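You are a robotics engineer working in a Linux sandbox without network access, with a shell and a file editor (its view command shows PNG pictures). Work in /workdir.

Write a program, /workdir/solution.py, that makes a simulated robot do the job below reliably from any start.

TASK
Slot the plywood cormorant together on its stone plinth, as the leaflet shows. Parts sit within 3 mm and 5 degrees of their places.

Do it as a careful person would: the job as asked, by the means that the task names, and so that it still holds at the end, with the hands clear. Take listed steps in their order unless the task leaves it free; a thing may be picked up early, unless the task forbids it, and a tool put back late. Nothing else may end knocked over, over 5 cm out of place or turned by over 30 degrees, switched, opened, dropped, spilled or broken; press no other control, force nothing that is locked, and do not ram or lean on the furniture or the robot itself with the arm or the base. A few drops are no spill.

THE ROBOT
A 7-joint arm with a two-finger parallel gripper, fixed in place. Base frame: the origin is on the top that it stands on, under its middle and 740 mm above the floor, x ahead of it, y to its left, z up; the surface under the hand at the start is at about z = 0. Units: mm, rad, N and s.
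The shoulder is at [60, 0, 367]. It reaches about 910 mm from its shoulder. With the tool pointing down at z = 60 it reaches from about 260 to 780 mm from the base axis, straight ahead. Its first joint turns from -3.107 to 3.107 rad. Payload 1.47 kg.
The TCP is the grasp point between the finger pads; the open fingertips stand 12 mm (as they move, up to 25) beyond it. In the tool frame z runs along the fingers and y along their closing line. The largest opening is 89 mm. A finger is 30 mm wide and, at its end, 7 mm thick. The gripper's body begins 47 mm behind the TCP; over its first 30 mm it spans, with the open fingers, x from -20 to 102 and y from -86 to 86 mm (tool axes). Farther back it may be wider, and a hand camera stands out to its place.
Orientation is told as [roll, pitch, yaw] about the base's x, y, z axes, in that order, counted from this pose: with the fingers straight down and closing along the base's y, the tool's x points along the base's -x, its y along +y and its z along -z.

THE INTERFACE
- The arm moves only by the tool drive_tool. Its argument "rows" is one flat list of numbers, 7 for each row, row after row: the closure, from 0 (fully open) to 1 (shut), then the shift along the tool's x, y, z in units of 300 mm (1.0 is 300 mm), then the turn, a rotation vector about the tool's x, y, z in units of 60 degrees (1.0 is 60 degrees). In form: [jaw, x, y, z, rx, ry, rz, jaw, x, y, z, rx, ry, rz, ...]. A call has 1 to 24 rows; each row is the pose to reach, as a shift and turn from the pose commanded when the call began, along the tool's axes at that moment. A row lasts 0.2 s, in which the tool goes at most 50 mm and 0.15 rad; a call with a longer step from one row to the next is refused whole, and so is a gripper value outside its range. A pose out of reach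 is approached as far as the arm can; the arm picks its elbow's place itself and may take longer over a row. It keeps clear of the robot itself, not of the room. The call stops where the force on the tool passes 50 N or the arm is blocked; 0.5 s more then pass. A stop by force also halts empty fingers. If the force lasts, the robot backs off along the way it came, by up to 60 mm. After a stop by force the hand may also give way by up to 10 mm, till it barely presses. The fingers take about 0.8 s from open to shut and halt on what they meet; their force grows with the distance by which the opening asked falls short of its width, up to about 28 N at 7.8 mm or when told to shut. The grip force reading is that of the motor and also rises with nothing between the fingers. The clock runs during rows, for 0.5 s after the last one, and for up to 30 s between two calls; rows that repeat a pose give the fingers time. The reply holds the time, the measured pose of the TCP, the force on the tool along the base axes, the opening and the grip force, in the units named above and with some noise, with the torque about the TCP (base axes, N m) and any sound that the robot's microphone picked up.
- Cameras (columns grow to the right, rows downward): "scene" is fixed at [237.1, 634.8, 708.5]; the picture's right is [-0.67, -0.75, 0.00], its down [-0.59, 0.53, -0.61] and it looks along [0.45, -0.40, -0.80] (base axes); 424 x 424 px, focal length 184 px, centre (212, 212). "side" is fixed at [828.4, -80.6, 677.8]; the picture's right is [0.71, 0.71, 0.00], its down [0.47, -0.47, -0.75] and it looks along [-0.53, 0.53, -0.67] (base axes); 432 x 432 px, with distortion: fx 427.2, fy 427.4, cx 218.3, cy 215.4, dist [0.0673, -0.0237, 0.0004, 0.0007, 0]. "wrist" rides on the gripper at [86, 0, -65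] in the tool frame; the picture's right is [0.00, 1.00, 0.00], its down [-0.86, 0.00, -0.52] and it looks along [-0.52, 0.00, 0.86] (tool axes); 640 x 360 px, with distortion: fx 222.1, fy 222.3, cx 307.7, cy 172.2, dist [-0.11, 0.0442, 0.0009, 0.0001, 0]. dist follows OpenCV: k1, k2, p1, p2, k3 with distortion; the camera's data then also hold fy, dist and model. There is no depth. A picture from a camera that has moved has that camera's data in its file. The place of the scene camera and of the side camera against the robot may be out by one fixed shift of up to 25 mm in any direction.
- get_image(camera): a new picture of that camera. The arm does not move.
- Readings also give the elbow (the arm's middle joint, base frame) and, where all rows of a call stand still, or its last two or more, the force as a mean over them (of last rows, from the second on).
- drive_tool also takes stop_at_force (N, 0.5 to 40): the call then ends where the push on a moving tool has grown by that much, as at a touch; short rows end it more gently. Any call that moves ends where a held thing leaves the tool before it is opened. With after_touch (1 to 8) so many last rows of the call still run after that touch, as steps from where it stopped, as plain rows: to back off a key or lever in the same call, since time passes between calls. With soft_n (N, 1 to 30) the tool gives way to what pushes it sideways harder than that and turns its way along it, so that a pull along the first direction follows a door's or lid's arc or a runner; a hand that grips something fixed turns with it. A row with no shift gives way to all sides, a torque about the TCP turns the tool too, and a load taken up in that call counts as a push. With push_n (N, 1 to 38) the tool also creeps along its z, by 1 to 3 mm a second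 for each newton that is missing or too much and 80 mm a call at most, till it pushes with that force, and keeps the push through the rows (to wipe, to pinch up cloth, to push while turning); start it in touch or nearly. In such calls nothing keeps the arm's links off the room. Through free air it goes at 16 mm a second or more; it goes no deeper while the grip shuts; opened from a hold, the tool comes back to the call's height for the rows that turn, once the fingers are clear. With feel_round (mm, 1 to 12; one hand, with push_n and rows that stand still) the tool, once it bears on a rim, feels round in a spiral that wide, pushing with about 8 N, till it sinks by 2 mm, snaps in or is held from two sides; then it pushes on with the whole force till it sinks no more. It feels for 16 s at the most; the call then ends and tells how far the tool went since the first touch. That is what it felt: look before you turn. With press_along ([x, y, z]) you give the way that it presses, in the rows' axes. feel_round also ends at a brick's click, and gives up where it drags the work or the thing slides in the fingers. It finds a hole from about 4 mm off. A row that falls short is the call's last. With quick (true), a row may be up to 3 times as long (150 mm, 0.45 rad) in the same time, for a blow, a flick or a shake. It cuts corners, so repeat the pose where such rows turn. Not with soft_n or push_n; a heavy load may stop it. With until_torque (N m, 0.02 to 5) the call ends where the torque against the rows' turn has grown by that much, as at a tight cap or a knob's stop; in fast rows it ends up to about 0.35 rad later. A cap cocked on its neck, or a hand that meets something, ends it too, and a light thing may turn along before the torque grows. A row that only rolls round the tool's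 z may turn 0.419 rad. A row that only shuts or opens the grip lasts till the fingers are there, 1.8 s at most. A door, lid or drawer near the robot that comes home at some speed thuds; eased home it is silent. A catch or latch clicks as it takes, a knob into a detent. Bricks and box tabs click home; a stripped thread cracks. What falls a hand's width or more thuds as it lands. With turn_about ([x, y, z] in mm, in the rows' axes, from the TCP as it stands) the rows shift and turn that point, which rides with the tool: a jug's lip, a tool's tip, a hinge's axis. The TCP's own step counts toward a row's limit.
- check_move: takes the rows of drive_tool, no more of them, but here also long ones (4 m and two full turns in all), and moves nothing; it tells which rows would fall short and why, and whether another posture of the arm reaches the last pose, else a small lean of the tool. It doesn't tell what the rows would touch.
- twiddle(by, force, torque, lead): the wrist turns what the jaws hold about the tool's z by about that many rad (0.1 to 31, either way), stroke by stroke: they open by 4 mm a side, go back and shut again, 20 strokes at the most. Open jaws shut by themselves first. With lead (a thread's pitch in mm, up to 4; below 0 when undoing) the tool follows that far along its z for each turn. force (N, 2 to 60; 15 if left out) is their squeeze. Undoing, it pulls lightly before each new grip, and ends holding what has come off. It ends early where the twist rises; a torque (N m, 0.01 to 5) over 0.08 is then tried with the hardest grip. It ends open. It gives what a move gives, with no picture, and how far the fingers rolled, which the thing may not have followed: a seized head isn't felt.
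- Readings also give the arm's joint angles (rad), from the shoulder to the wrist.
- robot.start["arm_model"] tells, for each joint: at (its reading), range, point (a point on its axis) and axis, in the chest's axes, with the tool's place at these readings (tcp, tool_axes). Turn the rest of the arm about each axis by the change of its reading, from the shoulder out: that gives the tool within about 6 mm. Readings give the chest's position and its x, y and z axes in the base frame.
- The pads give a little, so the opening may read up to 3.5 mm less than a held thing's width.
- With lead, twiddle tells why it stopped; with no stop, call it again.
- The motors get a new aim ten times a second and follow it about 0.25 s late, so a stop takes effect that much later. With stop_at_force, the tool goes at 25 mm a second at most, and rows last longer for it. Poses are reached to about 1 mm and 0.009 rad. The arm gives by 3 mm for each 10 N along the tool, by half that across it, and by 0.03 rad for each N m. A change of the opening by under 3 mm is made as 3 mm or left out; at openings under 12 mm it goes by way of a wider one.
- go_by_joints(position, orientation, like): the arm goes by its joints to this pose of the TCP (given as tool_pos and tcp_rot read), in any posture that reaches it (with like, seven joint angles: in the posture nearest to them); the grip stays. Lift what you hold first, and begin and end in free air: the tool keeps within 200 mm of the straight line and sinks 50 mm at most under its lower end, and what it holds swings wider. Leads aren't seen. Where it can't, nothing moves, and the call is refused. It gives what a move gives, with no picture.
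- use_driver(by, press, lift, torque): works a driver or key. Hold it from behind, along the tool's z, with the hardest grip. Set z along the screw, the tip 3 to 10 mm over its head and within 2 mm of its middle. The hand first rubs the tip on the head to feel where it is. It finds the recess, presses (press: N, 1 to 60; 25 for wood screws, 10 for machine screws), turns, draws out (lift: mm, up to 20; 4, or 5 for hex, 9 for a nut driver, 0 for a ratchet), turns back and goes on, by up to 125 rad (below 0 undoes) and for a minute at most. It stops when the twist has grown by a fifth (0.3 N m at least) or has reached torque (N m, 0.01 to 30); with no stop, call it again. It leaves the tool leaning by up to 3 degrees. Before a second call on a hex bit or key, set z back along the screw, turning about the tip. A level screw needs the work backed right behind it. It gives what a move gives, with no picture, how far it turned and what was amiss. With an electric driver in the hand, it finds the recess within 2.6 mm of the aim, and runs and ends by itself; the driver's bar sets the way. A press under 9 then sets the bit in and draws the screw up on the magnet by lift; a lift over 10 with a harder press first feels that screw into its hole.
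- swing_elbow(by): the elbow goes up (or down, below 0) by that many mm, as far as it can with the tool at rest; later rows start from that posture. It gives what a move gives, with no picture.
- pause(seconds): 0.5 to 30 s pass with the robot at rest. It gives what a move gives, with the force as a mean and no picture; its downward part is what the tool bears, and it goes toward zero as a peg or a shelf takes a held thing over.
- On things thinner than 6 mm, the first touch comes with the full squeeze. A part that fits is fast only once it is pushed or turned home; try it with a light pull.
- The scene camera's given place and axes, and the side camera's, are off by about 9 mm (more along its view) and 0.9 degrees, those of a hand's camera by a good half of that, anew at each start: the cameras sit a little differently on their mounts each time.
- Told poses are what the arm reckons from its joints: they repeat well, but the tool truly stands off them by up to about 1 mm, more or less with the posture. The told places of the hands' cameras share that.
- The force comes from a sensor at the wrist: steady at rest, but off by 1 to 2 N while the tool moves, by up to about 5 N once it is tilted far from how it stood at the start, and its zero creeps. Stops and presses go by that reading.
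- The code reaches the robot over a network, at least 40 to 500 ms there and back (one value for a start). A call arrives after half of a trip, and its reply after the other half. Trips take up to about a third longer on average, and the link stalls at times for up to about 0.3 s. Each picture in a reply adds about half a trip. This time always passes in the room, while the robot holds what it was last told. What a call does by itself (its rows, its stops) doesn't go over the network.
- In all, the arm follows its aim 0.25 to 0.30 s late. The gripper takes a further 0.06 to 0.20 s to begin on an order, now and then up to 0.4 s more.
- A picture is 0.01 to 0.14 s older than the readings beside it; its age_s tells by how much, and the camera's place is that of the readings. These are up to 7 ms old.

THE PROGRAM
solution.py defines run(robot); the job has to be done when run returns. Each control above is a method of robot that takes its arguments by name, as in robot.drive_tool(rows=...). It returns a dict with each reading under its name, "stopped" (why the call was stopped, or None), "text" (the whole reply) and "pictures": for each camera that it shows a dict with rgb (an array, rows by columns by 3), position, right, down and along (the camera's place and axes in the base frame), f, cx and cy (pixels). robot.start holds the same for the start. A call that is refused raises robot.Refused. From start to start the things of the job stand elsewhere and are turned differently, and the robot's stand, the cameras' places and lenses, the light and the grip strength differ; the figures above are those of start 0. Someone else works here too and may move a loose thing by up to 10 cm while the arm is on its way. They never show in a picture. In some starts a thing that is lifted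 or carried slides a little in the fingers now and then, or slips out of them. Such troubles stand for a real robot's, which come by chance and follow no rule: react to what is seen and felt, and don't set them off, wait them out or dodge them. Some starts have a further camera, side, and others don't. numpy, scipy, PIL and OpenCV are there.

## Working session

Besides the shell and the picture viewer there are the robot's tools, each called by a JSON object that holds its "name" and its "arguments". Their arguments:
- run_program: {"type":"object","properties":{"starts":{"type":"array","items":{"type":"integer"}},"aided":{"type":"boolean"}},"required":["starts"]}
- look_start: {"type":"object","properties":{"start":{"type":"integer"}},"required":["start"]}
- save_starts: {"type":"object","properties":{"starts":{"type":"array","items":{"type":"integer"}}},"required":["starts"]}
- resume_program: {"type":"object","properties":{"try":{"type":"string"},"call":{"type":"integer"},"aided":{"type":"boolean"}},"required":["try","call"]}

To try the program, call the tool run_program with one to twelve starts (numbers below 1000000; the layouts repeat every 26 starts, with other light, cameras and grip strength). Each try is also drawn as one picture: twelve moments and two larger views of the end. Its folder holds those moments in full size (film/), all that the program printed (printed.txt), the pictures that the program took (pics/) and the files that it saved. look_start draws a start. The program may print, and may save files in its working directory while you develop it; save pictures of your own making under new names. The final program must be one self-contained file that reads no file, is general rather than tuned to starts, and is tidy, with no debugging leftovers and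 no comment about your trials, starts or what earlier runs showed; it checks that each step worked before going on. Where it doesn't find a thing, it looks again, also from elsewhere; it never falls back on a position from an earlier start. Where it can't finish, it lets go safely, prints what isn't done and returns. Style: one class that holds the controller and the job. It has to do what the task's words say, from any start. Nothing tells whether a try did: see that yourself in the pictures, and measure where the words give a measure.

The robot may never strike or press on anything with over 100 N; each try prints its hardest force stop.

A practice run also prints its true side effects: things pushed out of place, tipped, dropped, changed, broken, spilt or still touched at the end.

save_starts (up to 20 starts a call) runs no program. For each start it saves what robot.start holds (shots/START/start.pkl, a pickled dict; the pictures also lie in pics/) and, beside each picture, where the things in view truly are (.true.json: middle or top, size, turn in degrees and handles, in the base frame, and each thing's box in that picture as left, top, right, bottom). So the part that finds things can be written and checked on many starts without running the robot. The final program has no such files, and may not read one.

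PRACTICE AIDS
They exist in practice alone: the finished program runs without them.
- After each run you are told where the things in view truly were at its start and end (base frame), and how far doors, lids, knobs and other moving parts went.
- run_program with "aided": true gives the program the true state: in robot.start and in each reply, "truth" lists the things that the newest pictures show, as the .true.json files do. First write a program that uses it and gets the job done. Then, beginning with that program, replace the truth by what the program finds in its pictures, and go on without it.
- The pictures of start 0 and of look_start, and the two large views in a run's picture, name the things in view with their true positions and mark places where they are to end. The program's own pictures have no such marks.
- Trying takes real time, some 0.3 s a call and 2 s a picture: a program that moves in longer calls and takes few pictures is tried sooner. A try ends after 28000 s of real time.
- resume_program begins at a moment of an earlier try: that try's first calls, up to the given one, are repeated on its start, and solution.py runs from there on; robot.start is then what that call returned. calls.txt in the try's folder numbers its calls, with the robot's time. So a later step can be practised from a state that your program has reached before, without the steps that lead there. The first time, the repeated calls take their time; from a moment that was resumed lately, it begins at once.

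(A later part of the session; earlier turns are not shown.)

View /workdir/tmp/all_wrist.png

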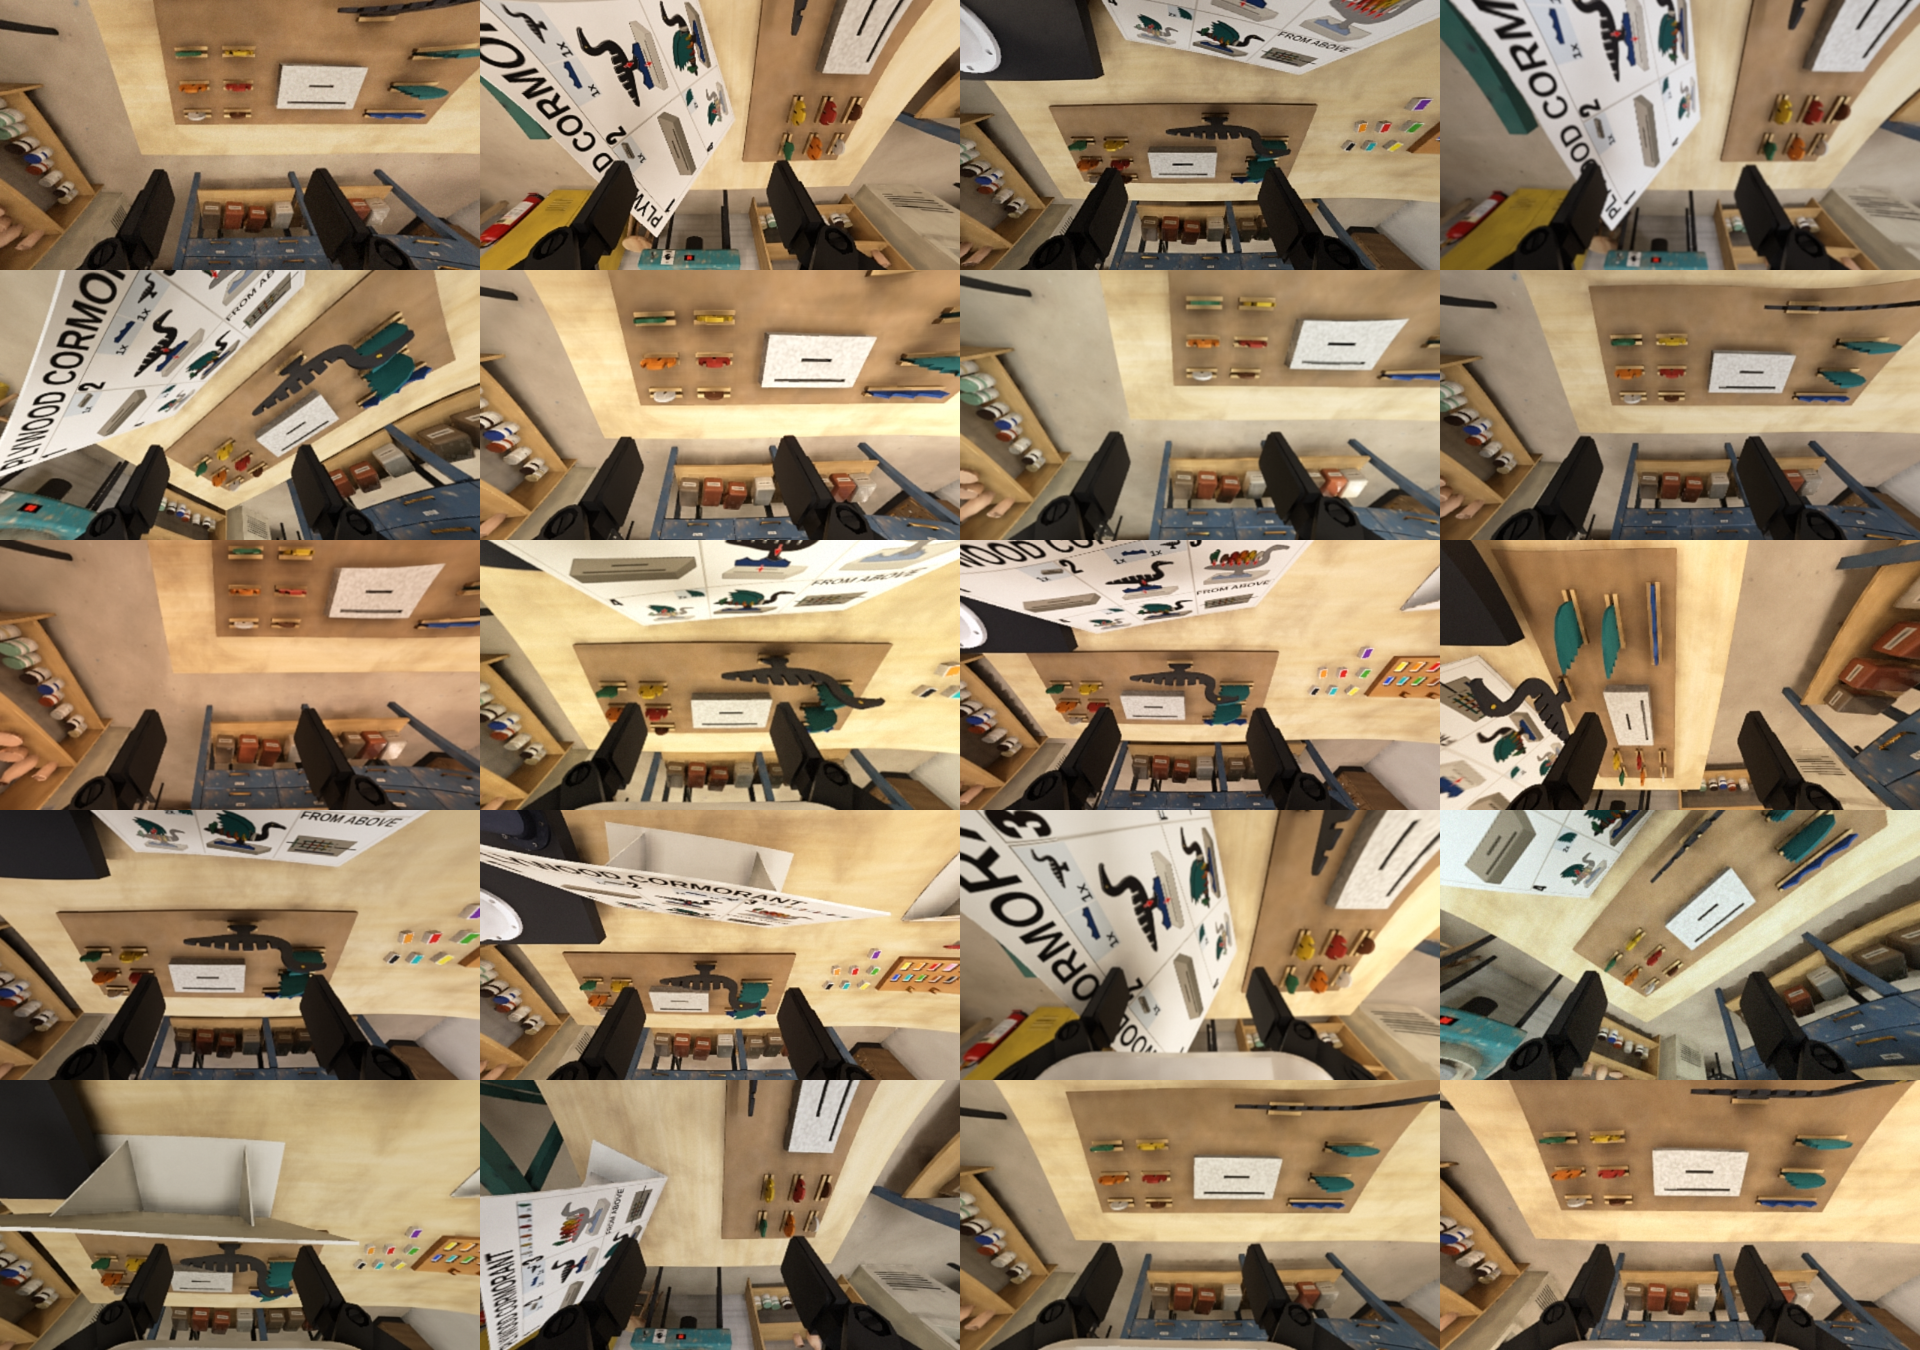

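```bash
cd /workdir && python - <<'E'
import pickle,numpy as np
s=pickle.load(open('shots/7/start.pkl','rb'))
print(s['arm_model']); print(s['joint angles'],s['tool_pos'],s['tcp_rot'],s['chest position'],s['chest axes']); print(s['text'][:900])
print({k:(v if k!='rgb' else v.shape) for k,v in s['pictures']['wrist'].items()})
for i in range(0,40,3):
    s=pickle.load(open(f'shots/{i}/start.pkl','rb')); w=s['pictures']['wrist']
    print(i,s['chest position'],s['tool_pos'],s['joint angles'],w['rgb'].shape,w['f'],w['cx'],w['cy'],w.get('dist'),w.get('model'))
E
```

```text
{'at': [1.20672, -0.44541, -0.63041, 2.30698, -0.27576, 1.2144, -2.42269], 'range': [[-3.05433, 3.05433], [-2.02458, 2.05949], [-3.05433, 3.05433], [-0.05236, 3.15905], [-3.05433, 3.05433], [-1.65806, 3.10669], [-3.05433, 3.05433]], 'point': [[60.0, 0.0, 0.0], [60.0, 0.0, 0.0], [15.0, -117.9, 264.5], [57.6, -93.2, 282.7], [331.9, 120.4, 233.5], [331.9, 120.4, 233.5], [389.1, 170.6, 136.5]], 'axis': [[0.0, 0.0, 1.0], [-0.9344, 0.3561, 0.0], [-0.1534, -0.4025, 0.9025], [-0.5654, 0.7848, 0.2539], [0.7036, 0.6195, -0.348], [-0.6612, 0.7502, -0.0014], [0.0016, -0.0005, -1.0]], 'slides': [False, False, False, False, False, False, False], 'tcp': [389.3, 170.5, -13.3], 'tool_axes': [[-1.0, -0.0035, -0.0016], [-0.0035, 1.0, -0.0005], [0.0016, -0.0005, -1.0]]}
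[1.206, -0.445, -0.63, 2.307, -0.276, 1.215, -2.423] [389.2, 170.5, 353.6] [0.0, -0.002, 0.004] [-0.0, -0.0, 367.0] [[1.0, 0.0, 0.0], [0.0, 1.0, 0.0], [0.0, 0.0, 1.0]]
t: 0.0
tool_pos: [389.2, 170.5, 353.6]
tcp_rot: [0.0, -0.002, 0.004]
ft_force: [0.0, 0.0, 0.0]
wrist_torque: [0.0, 0.0, 0.0]
width: 88.8
finger_force: 0.1
joint angles: [1.206, -0.445, -0.63, 2.307, -0.276, 1.215, -2.423]
elbow: [57.9, -92.9, 649.9]
chest position: [-0.0, -0.0, 367.0]
chest axes: [[1.0, 0.0, 0.0], [0.0, 1.0, 0.0], [0.0, 0.0, 1.0]]
{'position': array([303. , 169.3, 417.7]), 'right': array([-4.e-03,  1.e+00, -2.e-04]), 'down': array([0.8548, 0.0035, 0.5189]), 'along': array([ 0.5189,  0.0019, -0.8548]), 'f': 222.1, 'cx': 307.7, 'cy': 172.2, 'fy': 222.3, 'dist': array([-1.10e-01,  4.42e-02,  9.00e-04,  1.00e-04,  0.00e+00]), 'model': 'radial', 'age_s': 0.038, 'rgb': (360, 640, 3)}
0 [0.1, 0.2, 367.1] [386.0, 161.8, 354.4] [1.215, -0.482, -0.646, 2.321, -0.3, 1.23, -2.412] (360, 640, 3) 222.1 307.7 172.2 [-1.10e-01  4.42e-02  9.00e-04  1.00e-04  0.00e+00] radial
3 [-0.2, -0.1, 366.9] [454.5, 83.4, 307.3] [1.73, 1.096, -1.941, 2.218, 0.979, 1.557, 2.567] (360, 640, 3) 222.1 307.7 172.2 [-1.10e-01  4.42e-02  9.00e-04  1.00e-04  0.00e+00] radial
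6 [0.3, 0.0, 367.0] [420.5, 46.9, 328.8] [1.449, -0.867, -1.038, 2.339, -0.731, 1.4, -2.372] (360, 640, 3) 222.1 307.7 172.2 [-1.10e-01  4.42e-02  9.00e-04  1.00e-04  0.00e+00] radial
9 [0.1, 0.1, 366.9] [232.5, 317.1, 279.8] [0.944, -0.311, 0.124, 2.498, 0.047, 0.953, -2.107] (360, 640, 3) 222.1 307.7 172.2 [-1.10e-01  4.42e-02  9.00e-04  1.00e-04  0.00e+00] radial
12 [-0.0, -0.1, 367.3] [170.3, 434.9, 311.0] [1.21, -0.052, 0.112, 2.149, 0.007, 1.045, -1.826] (360, 640, 3) 222.1 307.7 172.2 [-1.10e-01  4.42e-02  9.00e-04  1.00e-04  0.00e+00] radial
15 [-0.0, -0.0, 367.0] [452.4, -99.1, 349.6] [-1.77, -0.881, 1.141, 2.155, 0.78, 1.487, 2.236] (360, 640, 3) 222.1 307.7 172.2 [-1.10e-01  4.42e-02  9.00e-04  1.00e-04  0.00e+00] radial
18 [0.2, 0.1, 367.0] [413.2, 208.3, 342.2] [0.918, -0.222, -0.358, 2.215, -0.086, 1.136, -2.538] (360, 640, 3) 222.1 307.7 172.2 [-1.10e-01  4.42e-02  9.00e-04  1.00e-04  0.00e+00] radial
21 [0.0, 0.1, 367.0] [457.2, 276.5, 337.2] [0.473, 0.04, 0.138, 1.963, -0.005, 1.136, -2.529] (360, 640, 3) 222.1 307.7 172.2 [-1.10e-01  4.42e-02  9.00e-04  1.00e-04  0.00e+00] radial
24 [-0.0, 0.2, 367.1] [459.5, 51.7, 338.2] [1.557, -0.754, -1.147, 2.199, -0.689, 1.37, -2.438] (360, 640, 3) 222.1 307.7 172.2 [-1.10e-01  4.42e-02  9.00e-04  1.00e-04  0.00e+00] radial
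27 [0.0, -0.1, 367.0] [128.7, 401.6, 320.7] [1.752, -0.209, -0.332, 2.271, -0.077, 1.07, -1.676] (360, 640, 3) 222.1 307.7 172.2 [-1.10e-01  4.42e-02  9.00e-04  1.00e-04  0.00e+00] radial
30 [0.1, -0.1, 366.9] [428.2, -175.4, 359.4] [-0.969, -0.257, 0.476, 2.183, 0.126, 1.189, 2.588] (360, 640, 3) 222.1 307.7 172.2 [-1.10e-01  4.42e-02  9.00e-04  1.00e-04  0.00e+00] radial
33 [0.1, -0.0, 367.0] [485.9, 222.4, 294.6] [0.169, 0.072, 0.319, 2.058, -0.03, 1.016, -2.639] (360, 640, 3) 222.1 307.7 172.2 [-1.10e-01  4.42e-02  9.00e-04  1.00e-04  0.00e+00] radial
36 [-0.1, -0.2, 366.9] [336.4, 289.5, 324.1] [0.702, -0.225, 0.101, 2.288, 0.024, 1.079, -2.354] (360, 640, 3) 222.1 307.7 172.2 [-1.10e-01  4.42e-02  9.00e-04  1.00e-04  0.00e+00] radial
39 [-0.1, 0.0, 367.0] [459.0, 272.3, 274.2] [0.213, 0.11, 0.396, 2.077, -0.051, 0.965, -2.505] (360, 640, 3) 222.1 307.7 172.2 [-1.10e-01  4.42e-02  9.00e-04  1.00e-04  0.00e+00] radial
```

```bash
cd /workdir && df -h . | tail -1 && du -sh runs shots && ls runs/009_start4/pics | head -5 && mkdir -p src && cat > src/a_geometry.py <<'E'
"""Slots the plywood cormorant together on its stone plinth.

Lengths are in mm. Poses are 4 x 4 matrices in the base frame. A flat part has
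x along its face, y through its thickness and z up from its lower edge.
"""
import itertools

import cv2
import numpy as np
from scipy.ndimage import gaussian_filter1d
from scipy.optimize import least_squares
from scipy.spatial.transform import Rotation

X, Y, Z = np.eye(3)
inv, norm = np.linalg.inv, np.linalg.norm


def frame(rotation=np.eye(3), origin=(0, 0, 0)):
    pose = np.eye(4)
    pose[:3, :3], pose[:3, 3] = rotation, origin
    return pose


def shift(offset):
    return frame(origin=offset)


def spin(vector):
    return frame(cv2.Rodrigues(np.array(vector, float))[0])


def turn(axis, degrees):
    return spin(axis * np.radians(degrees))


def rotation_vector(pose):
    return Rotation.from_matrix(pose[:3, :3]).as_rotvec()


def apply(pose, points):
    return np.asarray(points, float) @ pose[:3, :3].T + pose[:3, 3]


def unit(vectors):
    return vectors / (norm(vectors, axis=-1, keepdims=True) + 1e-9)


def wrap(angle):
    return (angle + np.pi) % (2 * np.pi) - np.pi


DOWN = turn(Y, 180)
E
cat > /tmp/ik.py <<'E'
exec(open('/workdir/src/a_geometry.py').read())
import pickle,time
np.set_printoptions(precision=3,suppress=True,linewidth=200)
class K:
    def __init__(self,start):
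        m=start['arm_model']; self.arm={k:np.array(v,float) for k,v in m.items()}
        self.chest=frame(np.array(start['chest axes']).T,start['chest position'])
    def forward(self,joints):
        pose,axes,points=self.chest,[],[]
        for axis,point,angle in zip(self.arm['axis'],self.arm['point'],joints-self.arm['at']):
            axes.append(pose[:3,:3]@axis); points.append(apply(pose,point))
            step=spin(axis*angle); step[:3,3]=point-step[:3,:3]@point; pose=pose@step
        return pose@frame(self.arm['tool_axes'].T,self.arm['tcp']),np.array(axes),np.array(points)
s=pickle.load(open('/workdir/shots/4/start.pkl','rb')); k=K(s)
L=pickle.load(open('/workdir/runs/009_start4/log.pkl','rb'))
for l in L[::6]:
    T,a,p=k.forward(np.array(l[2]['joint angles'])); R=Rotation.from_euler('xyz',l[2]['tcp_rot']).as_matrix()@DOWN[:3,:3]
    print(T[:3,3]-l[2]['tool_pos'],rotation_vector(frame(T[:3,:3]@R.T)))
print(k.forward(np.zeros(7)))
print(k.forward(np.array([0,.5,0,1.8,0,1.,0]))[0])
E
python /tmp/ik.py
```

```text
/dev/vda        252G  1.8G   80G   3% /
306M	runs
105M	shots
000_scene.json
000_scene.png
000_side.json
000_side.png
000_wrist.json
[-0.311  0.146 -0.377] [-0.001  0.001  0.   ]
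[ 0.268 -0.072  0.   ] [-0.001  0.     0.001]
[ 0.453 -0.297 -0.05 ] [-0.001 -0.     0.002]
[-0.003 -0.408 -0.238] [-0.    -0.    -0.002]
[0.592 0.356 0.547] [ 0.    -0.001  0.   ]
[ 0.042  0.104 -0.3  ] [ 0.    -0.     0.002]
[0.143 0.253 0.076] [0.001 0.    0.   ]
[0.756 0.589 0.202] [-0.001 -0.     0.003]
(array([[  -1.   ,    0.   ,    0.   ,  -40.869],
       [  -0.   ,   -1.   ,    0.   ,    0.019],
       [   0.   ,    0.   ,    1.   , 1249.298],
       [   0.   ,    0.   ,    0.   ,    1.   ]]), array([[ 0.,  0.,  1.],
       [-0.,  1.,  0.],
       [ 0.,  0.,  1.],
       [-0.,  1., -0.],
       [ 0.,  0.,  1.],
       [-0.,  1., -0.],
       [ 0.,  0.,  1.]]), array([[  60.1  ,    0.024,  366.9  ],
       [  60.1  ,    0.024,  366.9  ],
       [  60.128,    0.079,  659.958],
       [ 112.628,    0.016,  659.936],
       [  35.178,    0.023, 1002.411],
       [  35.178,    0.023, 1002.411],
       [ -40.877,    0.012, 1099.498]]))
[[  0.987   0.     -0.158 589.853]
 [  0.     -1.     -0.      0.202]
 [ -0.158   0.     -0.987 172.686]
 [  0.      0.      0.      1.   ]]
```

```bash
cd /workdir && cat > src/b_shapes.py <<'E'


def slot(x, first_mouth, last_mouth, root):
    return [(x + 3.25, first_mouth), (x + 3.25, root), (x - 3.25, root), (x - 3.25, last_mouth)]


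def mirrored(half):
    return half + [(-x, z) for x, z in half[::-1] if x]


def rib(width, height, notched=False):
    def arc(first, last, count):
        return [(width / 2 * np.cos(t), height / 2 * (1 + np.sin(t))) for t in np.linspace(first, last, count)]

    half = [(3.25, height / 2 - 2)]
    if notched:
        half += arc(-np.arccos(6.5 / width), np.arccos(42.5 / width), 14)
        half += [(21.25, height / 2 + 6), (14.75, height / 2 + 6), (14.75, height - 8), (12, height - 2.5)]
        half += [(6, height - 0.6)]
    else:
        half += arc(-np.arccos(6.5 / width), np.pi / 2, 19)[:-1]
    return mirrored(half + [(0, height)])


# The kit, in the leaflet's order of assembly. Outlines run counterclockwise.
RIB_SLOTS = dict(white=46, yellow=19, orange=-8, red=-35, brown=-62, tail=-92)
WING = ([(-30, 0)] + [corner for x in (-17, 10, 37) for corner in slot(x, 0, 0, 14)[::-1]]
        + [(50, 0), (52, 21), (46, 46), (33, 65), (10, 79), (-24, 90), (-52, 92), (-39, 81), (-52, 76),
           (-37, 66), (-48, 60), (-33, 51), (-43, 43), (-29, 36), (-34, 28), (-30, 22)])
OUTLINES = dict(
    wave=([(-75, 0), (75, 0)]
          + [(crest + x, z) for crest in (50, 0, -50)
             for x, z in ((25, 24), (16, 25), (8, 29), (0, 36), (-8, 29), (-16, 25))] + [(-75, 24)]),
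    body=([(-30, 0), (30, 0), (30, 25), (14, 34), (14, 51), (32, 52.8), (45, 55.2), (58, 59.7), (70, 66.2),
           (79, 74), (85, 83), (87, 92), (86.5, 104), (83.5, 117), (79.5, 129), (78.5, 138), (82, 144.5),
           (92, 146.5), (110, 148.5), (124, 148.5), (130, 147), (131.5, 150), (127, 155), (113, 160), (96, 165),
           (84, 166.3), (74, 163.5), (66, 156), (60.5, 145), (59, 133), (62, 121), (64, 110), (63, 102.5), (57, 99)]
          + slot(46, 98.5, 100.5, 78) + slot(19, 103.5, 104, 78) + slot(-8, 104.5, 104.3, 78)
          + slot(-35, 102.3, 101, 78) + slot(-62, 96, 94.5, 78) + slot(-92, 90, 89, 78)
          + [(-106, 86.5), (-116, 83), (-122, 77.5), (-119, 72.5), (-108, 69), (-85, 65.3), (-60, 60.3),
             (-38, 54.5), (-14, 51), (-14, 34), (-30, 25)]),
    white=rib(46, 43),
    yellow=rib(60, 52, notched=True),
    orange=rib(66, 56, notched=True),
    red=rib(60, 50, notched=True),
    brown=rib(42, 37),
    tail=mirrored([(3.25, 16), (3.25, 0), (13, 0), (16, 17), (27, 38.5), (22, 48), (15.5, 52), (9, 47.5), (0, 49)]),
    wing1=WING,
    wing2=WING,
)
PARTS = list(OUTLINES)
OUTLINES.update(plinth=[(-100, 0), (100, 0), (100, 30), (-100, 30)])
OUTLINES = {name: np.array(outline, float) for name, outline in OUTLINES.items()}
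E
cat > dev/survey.py <<'E'
import pickle
np.set_printoptions(precision=2,suppress=True,linewidth=200)
class S:
    def __init__(self,robot):
        self.robot=robot; self.now=robot.start; self.aim=self.tool(); self.jaw=0.; self.log=[]
        self.arm={k:np.array(v,float) for k,v in self.now['arm_model'].items()}
        self.chest=frame(np.array(self.now['chest axes']).T,self.now['chest position'])
    def tool(self): return frame(Rotation.from_euler('xyz',self.now['tcp_rot']).as_matrix()@DOWN[:3,:3],self.now['tool_pos'])
    def forward(self,joints):
        pose,axes,points=self.chest,[],[]
        for axis,point,angle in zip(self.arm['axis'],self.arm['point'],joints-self.arm['at']):
            axes.append(pose[:3,:3]@axis); points.append(apply(pose,point))
            step=spin(axis*angle); step[:3,3]=point-step[:3,:3]@point; pose=pose@step
        return pose@frame(self.arm['tool_axes'].T,self.arm['tcp']),np.array(axes),np.array(points)
    def solve(self,T,q=None):
        fresh=q is None
        if fresh:
            az=np.arctan2(T[1,3],T[0,3]-60); q=np.array([az,.5,0,1.8,0,.84,wrap(az-np.arctan2(T[1,0],T[0,0]))])
        q=np.array(q,float); lo,hi=self.arm['range'].T
        for _ in range(30):
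            F,axes,points=self.forward(q)
            e=np.r_[T[:3,3]-F[:3,3],300*rotation_vector(T@inv(F))]
            if norm(e)<1: 
                if fresh: q[6]=wrap(q[6])
                return q if np.all((q>lo+.1)&(q<hi-.1)) else None
            J=np.vstack([np.cross(axes,F[:3,3]-points).T,300*axes.T]); J[:,2]=0
            d=J.T@np.linalg.solve(J@J.T+100*np.eye(6),e); q=q+d*min(1,.6/abs(d).max())
    def send(s,poses,**kw):
        rows=[]
        for T in poses:
            D=inv(s.aim)@T; rows+=[s.jaw,*(D[:3,3]/300),*(rotation_vector(D)/(np.pi/3))]
        s.now=s.robot.drive_tool(rows=[float(x) for x in rows],**kw)
        if s.now['stopped']: s.aim=s.tool(); print(s.now['stopped']); return False
        s.aim=poses[-1]
        if norm(s.aim[:3,3]-s.tool()[:3,3])>3: print('SHORT',s.now['text']); s.aim=s.tool(); return False
        return True
    def split(s,T):
        M=T@DOWN; yaw=np.arctan2(M[1,0]-M[0,1],M[0,0]+M[1,1]); return yaw,rotation_vector(spin(-yaw*Z)@M)
    def path(s,A,B,extra=0):
        ya,ta=s.split(A); yb,tb=s.split(B); dy=wrap(yb-ya); dy-=extra*np.sign(dy)*2*np.pi
        n=int(max(1,np.ceil(norm(B[:3,3]-A[:3,3])/45),np.ceil(np.hypot(dy,norm(tb-ta))/.13)))
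        return [shift(A[:3,3]+f*(B[:3,3]-A[:3,3]))@spin((ya+f*dy)*Z)@spin(ta+f*(tb-ta))@DOWN for f in np.arange(1,n+1)/n]
    def follow(s,poses):
        poses=poses+[poses[-1]]
        while poses:
            n=len(poses) if len(poses)<=23 else 22
            if not s.send(poses[:n]): return False
            poses=poses[n:]
        return True
    def go(s,T):
        if s.solve(T) is None: return False
        for extra in (0,1):
            P=s.path(s.aim,T,extra); q=s.now['joint angles']
            for p in P:
                q=s.solve(p,q)
                if q is None: break
            else:
                s.follow(P); r=np.array(s.now['joint angles']); print('real',r,'diff',r-q)
                if abs(r[2])>.25:
                    s.now=s.robot.swing_elbow(by=150); print('  swung',s.now['joint angles'],s.now['stopped'],s.tool()[:3,3]-T[:3,3],s.now['t'])
                return True
        print('no path'); return False
    def shot(s,tag):
        d=s.robot.get_image(camera='wrist'); s.log.append((tag,d.get('truth'),{k:v for k,v in s.now.items() if k not in('pictures','truth')},dict(d['pictures']['wrist'])))
    def aimed(s,target,R,dist,side=0):
        al=R[:3,:3]@unit(np.array([-.3,side,1])); return shift(target-dist*al)@R@shift([-86,0,65])
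    def run(s):
        wv=[t for t in s.robot.start['truth'] if t['name']=='plywood wave'][0]
        R=turn(Z,wv['yaw']); B=shift([*wv['centre'][:2],12])@R@shift([-240,110,0]); c=apply(B,[0,-36.5,30]); s.log.append(('board',B,None,None))
        s.follow(s.path(s.aim,shift(Z*(410-s.aim[2,3]))@s.aim))
        T=shift([60,0,0])@turn(Z,25)@shift([330,0,430])@turn(Y,-15)@turn(Z,180)@DOWN; q=s.solve(T)
        s.now=s.robot.go_by_joints(position=list(T[:3,3]),orientation=list(Rotation.from_matrix((T@DOWN)[:3,:3]).as_euler('xyz')),like=[float(x) for x in q]); s.aim=s.tool()
        print(q,s.now['joint angles'],s.now['t'],s.aim[:3,3]-T[:3,3]); s.shot('over')
        az=np.degrees(np.arctan2(c[1],c[0]-60))
        for k,(yaw,pitch,roll,d) in enumerate([(135,0,0,300),(90,10,20,270),(45,-20,0,260),(-45,0,-20,280),(-90,-20,0,260),(-135,10,0,280)]):
            Rt=turn(Z,az+yaw)@turn(X,180)@turn(Y,pitch)@turn(X,roll)
            if s.go(s.aimed(c,Rt,d)): s.shot('cal%d'%k)
            else: print('skip cal',k)
        for k,(u,v) in enumerate([(-190,-110),(170,-110),(170,60),(-190,60)]):
            for yaw in (90,-90):
                T=B@shift([u,v,260])@turn(Z,yaw*np.sign(v))@turn(X,180)
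                if s.go(T): s.shot('kit%d'%k); break
            else: print('skip kit',k)
        for n,(u,v,z) in dict(ribs1=(-195,-70,110),ribs2=(-290,-70,110),ribs3=(-240,0,120),wings=(235,-100,180),body=(95,30,200)).items():
            for yaw in (0,180,90,-90):
                T=B@shift([u,v,z])@turn(Z,yaw)@turn(X,180)@shift([-40,0,0])
                if s.solve(T) is not None and s.go(shift(Z*(220-s.aim[2,3]))@s.aim) and s.go(shift(Z*(208-z))@T) and s.go(T): s.shot(n); break
            else: print('skip',n)
def run(robot):
    j=S(robot)
    try: j.run()
    finally: pickle.dump(j.log,open('log.pkl','wb'))
E
cat src/a_geometry.py src/b_shapes.py dev/survey.py > solution.py
```

```text
(no output)
```

{"name": "run_program", "arguments": {"starts": [3,8], "aided": true}}

```text
start 3: the program ran to its end; ended at 112 s after 61 calls; force stops 0; side effects: none; picture: runs/011_start3/film.png
truly, at the start (base frame, mm): cormorant body section middle [235.0, 265.0, 95.0], turned -180.0 degrees; plywood rib middle [525.0, 490.0, 31.0], turned 180.0 degrees; plywood rib middle [525.0, 415.0, 37.0], turned 180.0 degrees; plywood rib middle [630.0, 415.0, 40.0], turned 180.0 degrees; plywood rib middle [525.0, 340.0, 38.0], turned 180.0 degrees; plywood rib middle [630.0, 490.0, 33.0], turned -180.0 degrees; tail fan middle [630.0, 340.0, 38.0], turned 180.0 degrees; plywood wing middle [98.0, 415.0, 58.0], turned 180.0 degrees; plywood wing middle [88.0, 340.0, 58.0], turned 180.0 degrees; plywood wave middle [90.0, 490.0, 30.0], turned -180.0 degrees; cormorant leaflet middle [372.0, 26.0, 133.0], turned -170.0 degrees; sculpture board middle [330.0, 380.0, 12.0], turned 180.0 degrees
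truly, at the end (base frame, mm): cormorant body section middle [235.0, 265.0, 95.0], turned -180.0 degrees; plywood rib middle [525.0, 490.0, 31.0], turned 180.0 degrees; plywood rib middle [525.0, 415.0, 37.0], turned 180.0 degrees; plywood rib middle [630.0, 415.0, 40.0], turned 180.0 degrees; plywood rib middle [525.0, 340.0, 38.0], turned 180.0 degrees; plywood rib middle [630.0, 490.0, 33.0], turned -180.0 degrees; tail fan middle [630.0, 340.0, 38.0], turned 180.0 degrees; plywood wing middle [98.0, 415.0, 58.0], turned 180.0 degrees; plywood wing middle [88.0, 340.0, 58.0], turned 180.0 degrees; plywood wave middle [90.0, 490.0, 30.0], turned -180.0 degrees; stone plinth middle [330.0, 416.0, 27.0], turned 180.0 degrees; sculpture board middle [330.0, 380.0, 12.0], turned 180.0 degrees; cormorant leaflet middle [372.0, 26.0, 133.0], turned -170.0 degrees
.28 -0.06  0.53 -0.   -0.41 -0.04  0.18]
real [ 1.21  0.16  0.17  2.01 -0.03  0.98 -0.18] diff [-0.2   0.    0.21 -0.   -0.04  0.    0.03]
real [ 1.08 -0.39  0.18  2.58  0.09  0.95  2.77] diff [-0.02  0.    0.02 -0.01  0.01  0.01 -0.  ]
real [ 0.74  0.36 -0.16  1.74  0.06  1.05  2.14] diff [ 0.3   0.   -0.34 -0.    0.14  0.01 -0.09]
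real [ 0.74  0.42 -0.15  1.81  0.07  0.93  2.13] diff [-0.    0.    0.01 -0.01 -0.    0.01  0.  ]
real [ 0.38  0.94  0.63  1.09 -0.52  1.26 -2.19] diff [-0.44  0.09  0.78 -0.02 -0.64  0.07  0.28]
  swung [0.634, 0.852, 0.161, 1.103, -0.124, 1.197, -2.358] None [-0.4  0.8  0.7] 68.1
real [ 0.63  0.97  0.16  1.18 -0.15  1.   -2.34] diff [-0.    0.    0.   -0.    0.01  0.   -0.  ]
real [ 0.62  0.85  0.19  1.11 -0.14  1.2  -2.35] diff [-0.02  0.    0.03  0.   -0.01  0.    0.01]
real [ 0.92  0.94 -0.39  1.    0.33  1.26  0.58] diff [ 0.3   0.02 -0.57 -0.    0.49  0.02 -0.2 ]
  swung [0.792, 0.908, -0.145, 1.005, 0.122, 1.234, 0.661] None [-0.7  0.8  0.1] 80.3
real [ 0.79  1.02 -0.13  1.08  0.13  1.04  0.65] diff [-0.01  0.    0.02 -0.   -0.01  0.    0.01]
real [ 0.78  0.91 -0.13  1.    0.11  1.24  0.66] diff [ 0.   -0.   -0.01  0.    0.01  0.   -0.  ]
real [ 0.35  0.85  0.43  1.16 -0.34  1.2  -2.38] diff [-0.34  0.04  0.56 -0.01 -0.45  0.03  0.21]
  swung [0.501, 0.813, 0.168, 1.169, -0.127, 1.169, -2.477] None [-0.2  0.9  0.4] 92.5
real [ 0.5   0.93  0.17  1.24 -0.15  0.99 -2.46] diff [ 0.    0.    0.   -0.    0.01  0.   -0.01]
real [ 0.48  0.81  0.19  1.17 -0.15  1.17 -2.47] diff [-0.02  0.    0.02 -0.   -0.01  0.    0.  ]
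real [ 0.95  0.21  0.48  2.13 -0.13  0.82 -1.63] diff [-0.28  0.02  0.29 -0.   -0.08  0.01  0.06]
  swung [0.948, 0.213, 0.483, 2.131, -0.131, 0.824, -1.634] None [-0.1  1.   1.2] 100.4
real [ 1.01  0.26  0.42  2.15 -0.15  0.75 -1.62] diff [ 0.06 -0.01 -0.06  0.    0.03 -0.   -0.02]
  swung [1.007, 0.262, 0.421, 2.154, -0.152, 0.75, -1.618] None [-0.8  0.6  1.9] 102.8
real [ 0.99  0.21  0.44  2.13 -0.12  0.82 -1.64] diff [-0.01 -0.    0.02 -0.    0.   -0.   -0.  ]
  swung [0.993, 0.209, 0.438, 2.131, -0.115, 0.824, -1.642] None [-0.7  1.   1.4] 105.7
real [ 0.73 -0.04  0.29  2.41  0.02  0.76 -2.14] diff [ 0.15 -0.   -0.15 -0.    0.    0.   -0.  ]
  swung [0.733, -0.037, 0.286, 2.412, 0.021, 0.764, -2.14] None [0.1 0.7 1.2] 108.9
real [ 0.73 -0.02  0.29  2.42  0.01  0.74 -2.13] diff [-0.   -0.    0.    0.    0.01  0.   -0.01]
  swung [0.733, -0.021, 0.288, 2.423, 0.014, 0.738, -2.135] None [-0.6  0.1  1.3] 111.3

start 8: the program ran to its end; ended at 82 s after 59 calls; force stops 0; side effects: none; picture: runs/011_start8/film.png
truly, at the start (base frame, mm): cormorant body section middle [265.0, 414.0, 95.0], turned 90.0 degrees; plywood rib middle [490.0, 125.0, 31.0], turned 90.0 degrees; plywood rib middle [415.0, 125.0, 37.0], turned 90.0 degrees; plywood rib middle [415.0, 20.0, 40.0], turned 90.0 degrees; plywood rib middle [340.0, 125.0, 38.0], turned 90.0 degrees; plywood rib middle [490.0, 20.0, 33.0], turned 90.0 degrees; tail fan middle [340.0, 20.0, 38.0], turned 90.0 degrees; plywood wing middle [415.0, 552.0, 58.0], turned 90.0 degrees; plywood wing middle [340.0, 562.0, 58.0], turned 90.0 degrees; plywood wave middle [490.0, 560.0, 30.0], turned 90.0 degrees
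truly, at the end (base frame, mm): cormorant body section middle [265.0, 414.0, 95.0], turned 90.0 degrees; plywood rib middle [490.0, 125.0, 31.0], turned 90.0 degrees; plywood rib middle [415.0, 125.0, 37.0], turned 90.0 degrees; plywood rib middle [415.0, 20.0, 40.0], turned 90.0 degrees; plywood rib middle [340.0, 125.0, 38.0], turned 90.0 degrees; plywood rib middle [490.0, 20.0, 33.0], turned 90.0 degrees; tail fan middle [340.0, 20.0, 38.0], turned 90.0 degrees; plywood wing middle [415.0, 552.0, 58.0], turned 90.0 degrees; plywood wing middle [340.0, 562.0, 58.0], turned 90.0 degrees; plywood wave middle [490.0, 560.0, 30.0], turned 90.0 degrees; stone plinth middle [417.0, 320.0, 27.0], turned 90.0 degrees; sculpture board middle [380.0, 320.0, 12.0], turned 90.0 degrees; cormorant leaflet middle [73.0, 364.0, 133.0], turned 107.0 degrees
0.01, -0.267, 2.217, 0.0, 0.929, 0.304] None [-0.4 -0.5  0.9] 33.8
real [ 0.89  0.69 -0.06  1.23  0.04  1.22  0.84] diff [-0.14 -0.02  0.21  0.01 -0.15 -0.02  0.08]
real [ 0.59  0.38  0.56  1.77 -0.23  1.05 -1.9 ] diff [-0.54  0.05  0.62 -0.01 -0.25  0.02  0.17]
  swung [0.593, 0.38, 0.56, 1.77, -0.23, 1.052, -1.901] None [1.7 0.5 1.2] 44.0
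no path
real [ 0.16 -0.6   0.3   2.72  0.2   1.    0.3 ] diff [ 0.28  0.07 -0.26  0.02 -0.19 -0.05  0.17]
  swung [0.157, -0.6, 0.3, 2.723, 0.197, 1.002, 0.304] None [-0.1  0.5 -0.2] 51.6
real [ 0.16 -0.49  0.33  2.81  0.21  0.8   0.31] diff [-0.03 -0.01  0.03  0.    0.02 -0.   -0.01]
  swung [0.159, -0.489, 0.332, 2.812, 0.211, 0.801, 0.307] None [-0.5  0.7  0.4] 53.9
real [ 0.21 -0.07 -0.    2.46  0.01  0.75 -1.36] diff [ 0.33  0.   -0.33  0.   -0.03 -0.    0.02]
real [ 0.21  0.18  0.    2.51  0.    0.44 -1.35] diff [-0. -0.  0.  0. -0. -0.  0.]
real [ 0.21 -0.07  0.01  2.46  0.    0.75 -1.35] diff [-0.01 -0.01  0.01  0.   -0.   -0.    0.  ]
real [ 0.1  -0.1  -0.13  2.49 -0.02  0.75 -1.58] diff [ 0.13 -0.01 -0.13  0.   -0.02 -0.    0.02]
real [ 0.1   0.16 -0.12  2.55  0.05  0.43 -1.63] diff [-0.01 -0.01  0.01  0.   -0.   -0.    0.01]
real [ 0.1  -0.11 -0.12  2.49 -0.02  0.75 -1.58] diff [ 0.01 -0.01 -0.01  0.01 -0.   -0.    0.  ]
real [ 0.15 -0.34 -0.03  2.72 -0.02  0.76 -1.43] diff [-0.09 -0.    0.09  0.    0.04 -0.   -0.03]
real [ 0.16 -0.05 -0.04  2.78 -0.    0.41 -1.44] diff [ 0.01 -0.   -0.01  0.    0.   -0.    0.01]
real [ 0.16 -0.34 -0.04  2.72 -0.02  0.76 -1.43] diff [-0.   -0.01  0.    0.    0.   -0.    0.  ]
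real [ 0.71  0.81  0.28  1.2  -0.22  1.16 -0.57] diff [-0.2   0.02  0.32 -0.01 -0.25  0.02  0.13]
  swung [0.712, 0.805, 0.278, 1.199, -0.222, 1.162, -0.572] None [ 2.  -0.3  1.7] 72.7
real [ 0.71  0.84  0.27  1.23 -0.23  1.1  -0.56] diff [ 0.    0.   -0.01 -0.01  0.    0.01  0.  ]
  swung [0.71, 0.834, 0.272, 1.229, -0.229, 1.105, -0.565] None [ 2.2 -0.1  1.4] 74.9
real [ 0.71  0.81  0.28  1.2  -0.22  1.16 -0.57] diff [-0.01  0.    0.01 -0.01 -0.01  0.    0.01]
  swung [0.71, 0.805, 0.278, 1.201, -0.222, 1.162, -0.571] None [ 1.7 -0.3  1.7] 77.0
real [ 0.56  0.17  0.36  2.18 -0.09  0.81 -0.59] diff [-0.09  0.    0.09  0.   -0.02 -0.    0.02]
  swung [0.555, 0.168, 0.363, 2.178, -0.086, 0.806, -0.592] None [1.6 0.1 0.7] 79.8
real [ 0.56  0.18  0.36  2.18 -0.1   0.79 -0.58] diff [ 0.    0.    0.   -0.   -0.    0.    0.01]
  swung [0.559, 0.183, 0.363, 2.183, -0.096, 0.787, -0.585] None [1.2 0.7 1.1] 81.8
```

```bash
cd /workdir; head -n 3 runs/011_start3/printed.txt; grep -h -E "skip|no path|SHORT" runs/011_*/printed.txt; cat > dev/sheet.py <<'E'
import pickle,numpy as np,cv2,sys
def sheet(ims,out='/workdir/tmp/a.png',cols=4,s=.75):
    ims=[cv2.resize(i,None,fx=s,fy=s,interpolation=cv2.INTER_AREA if s<1 else cv2.INTER_CUBIC) for i in ims]
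    while len(ims)%cols: ims.append(ims[0]*0)
    cv2.imwrite(out,np.vstack([np.hstack(ims[i:i+cols]) for i in range(0,len(ims),cols)])[...,::-1])
def label(im,t):
    im=np.ascontiguousarray(im).copy(); cv2.putText(im,t,(4,20),0,.7,(255,0,255),2); return im
if __name__=='__main__':
    L=pickle.load(open(f'/workdir/runs/{sys.argv[1]}/log.pkl','rb'))
    sheet([label(l[3]['rgb'],l[0]) for l in L if l[3] is not None and (len(sys.argv)<3 or l[0] in sys.argv[2:])])
E
python dev/sheet.py 011_start3
```

```text
[ 0.44 -0.73  0.    2.44 -0.    1.17 -0.  ] [0.422, -0.737, 0.01, 2.447, 0.007, 1.168, -0.009] 6.5 [-0.18 -0.26 -0.6 ]
real [ 1.01  0.15 -0.02  2.04  0.    0.95 -2.36] diff [ 0.03 -0.   -0.03 -0.    0.    0.01 -0.01]
real [ 0.96  0.75 -0.14  1.25  0.2   1.53 -1.8 ] diff [ 0.08  0.   -0.12  0.    0.07  0.01 -0.04]
no path
```

View /workdir/tmp/a.png

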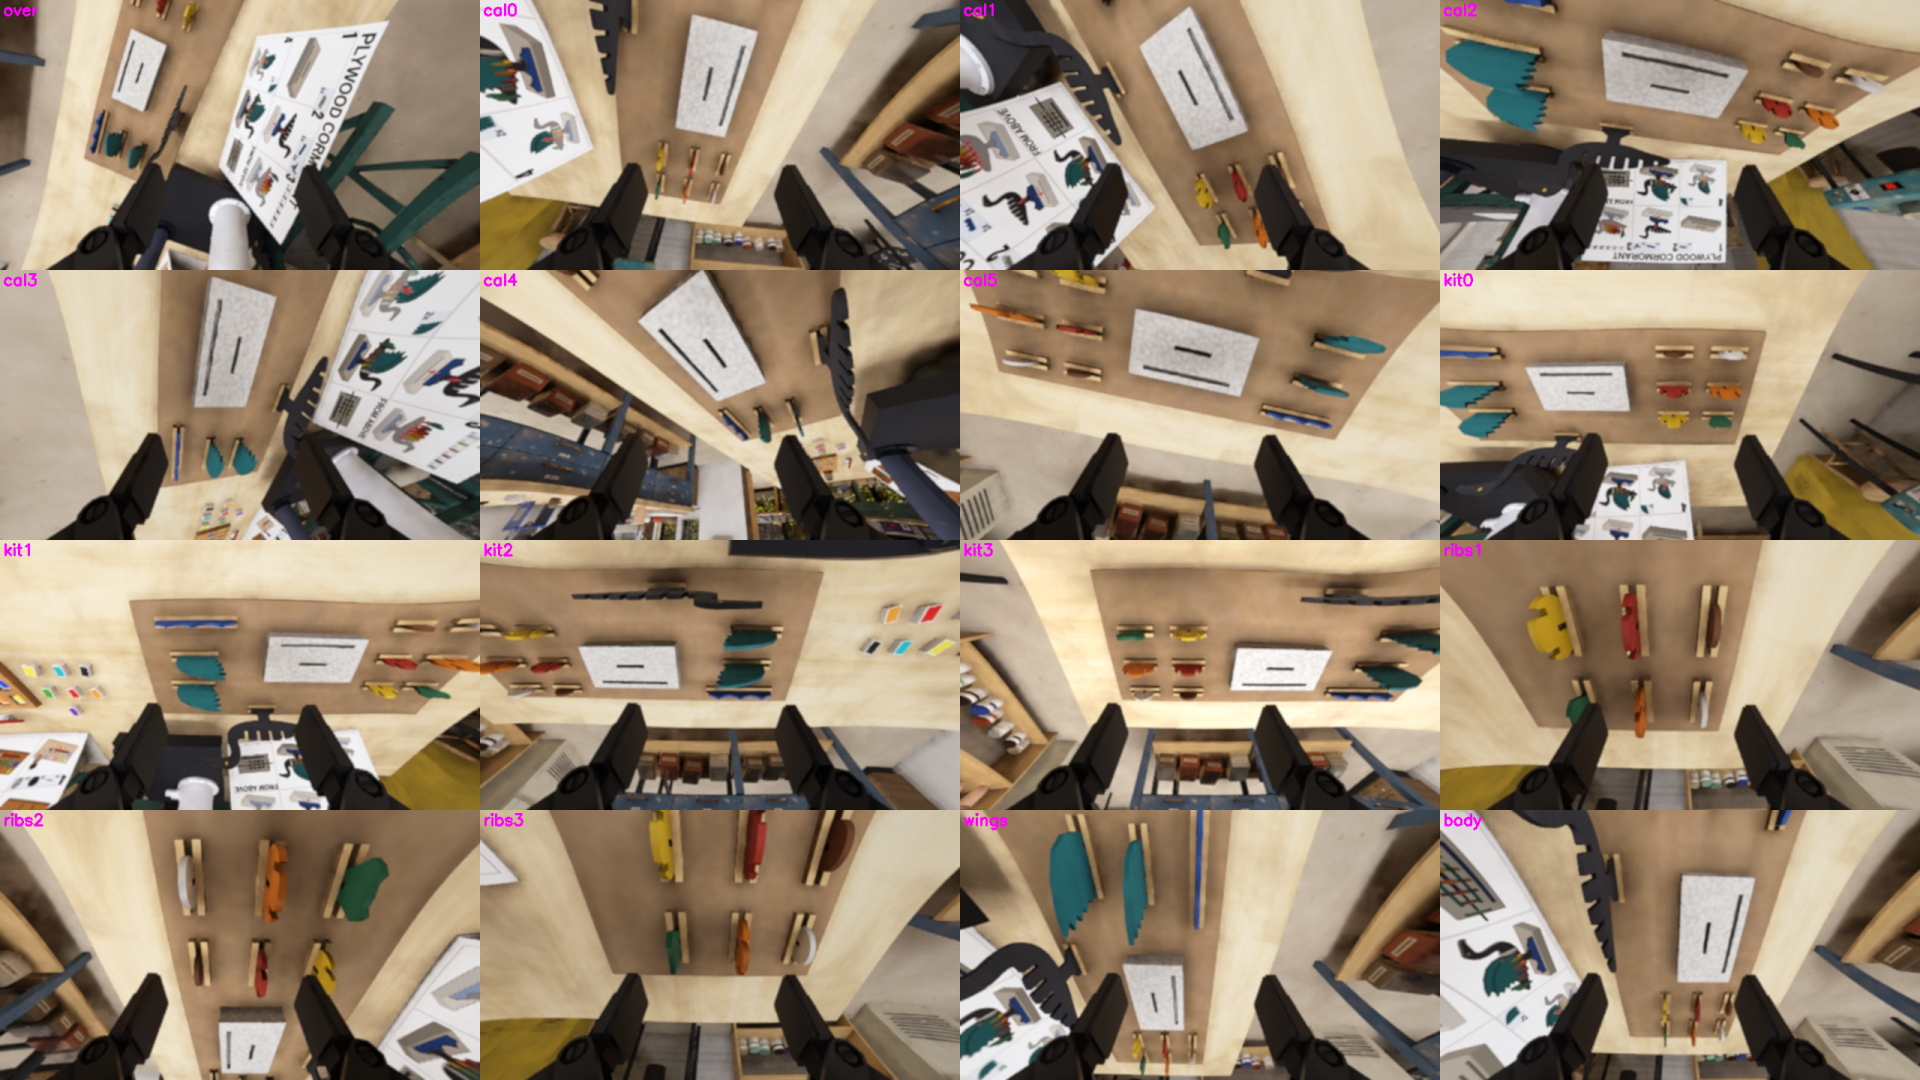

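```bash
cd /workdir && python - <<'E'
s=open('dev/survey.py').read()
a=s.index("                s.follow(P); r=np.array"); b=s.index("                return True\n        print('no path')")
s=s[:a]+'''                s.follow(P); r=np.array(s.now['joint angles']); s.worst=max(s.worst,abs(r-q).max())
                if abs(r[2])>.5 and T[2,3]>200:
                    t=s.now['t']; s.now=s.robot.go_by_joints(position=list(T[:3,3]),orientation=list(Rotation.from_matrix((T@DOWN)[:3,:3]).as_euler('xyz')),like=[float(x) for x in s.solve(T)]); s.aim=T
                    s.resets.append((round(r[2],1),round(s.now['joint angles'][2],1),round(s.now['t']-t,1)))
'''+s[b:]
s=s.replace("; J[:,2]=0","; J[:,2]*=not fresh").replace("self.log=[]","self.log=[]; self.worst=0; self.resets=[]").replace("shift([330,0,430])@turn(Y,-15)","shift([400,0,430])@turn(Y,-25)")
s=s.replace("print(q,s.now['joint angles'],s.now['t'],s.aim[:3,3]-T[:3,3]); ","").replace("    finally: pickle","    finally: print(round(j.worst,2),[tuple(map(float,r)) for r in j.resets]); pickle")
open('dev/survey.py','w').write(s)
E
cat src/a_geometry.py src/b_shapes.py dev/survey.py > solution.py
```

```text
(no output)
```

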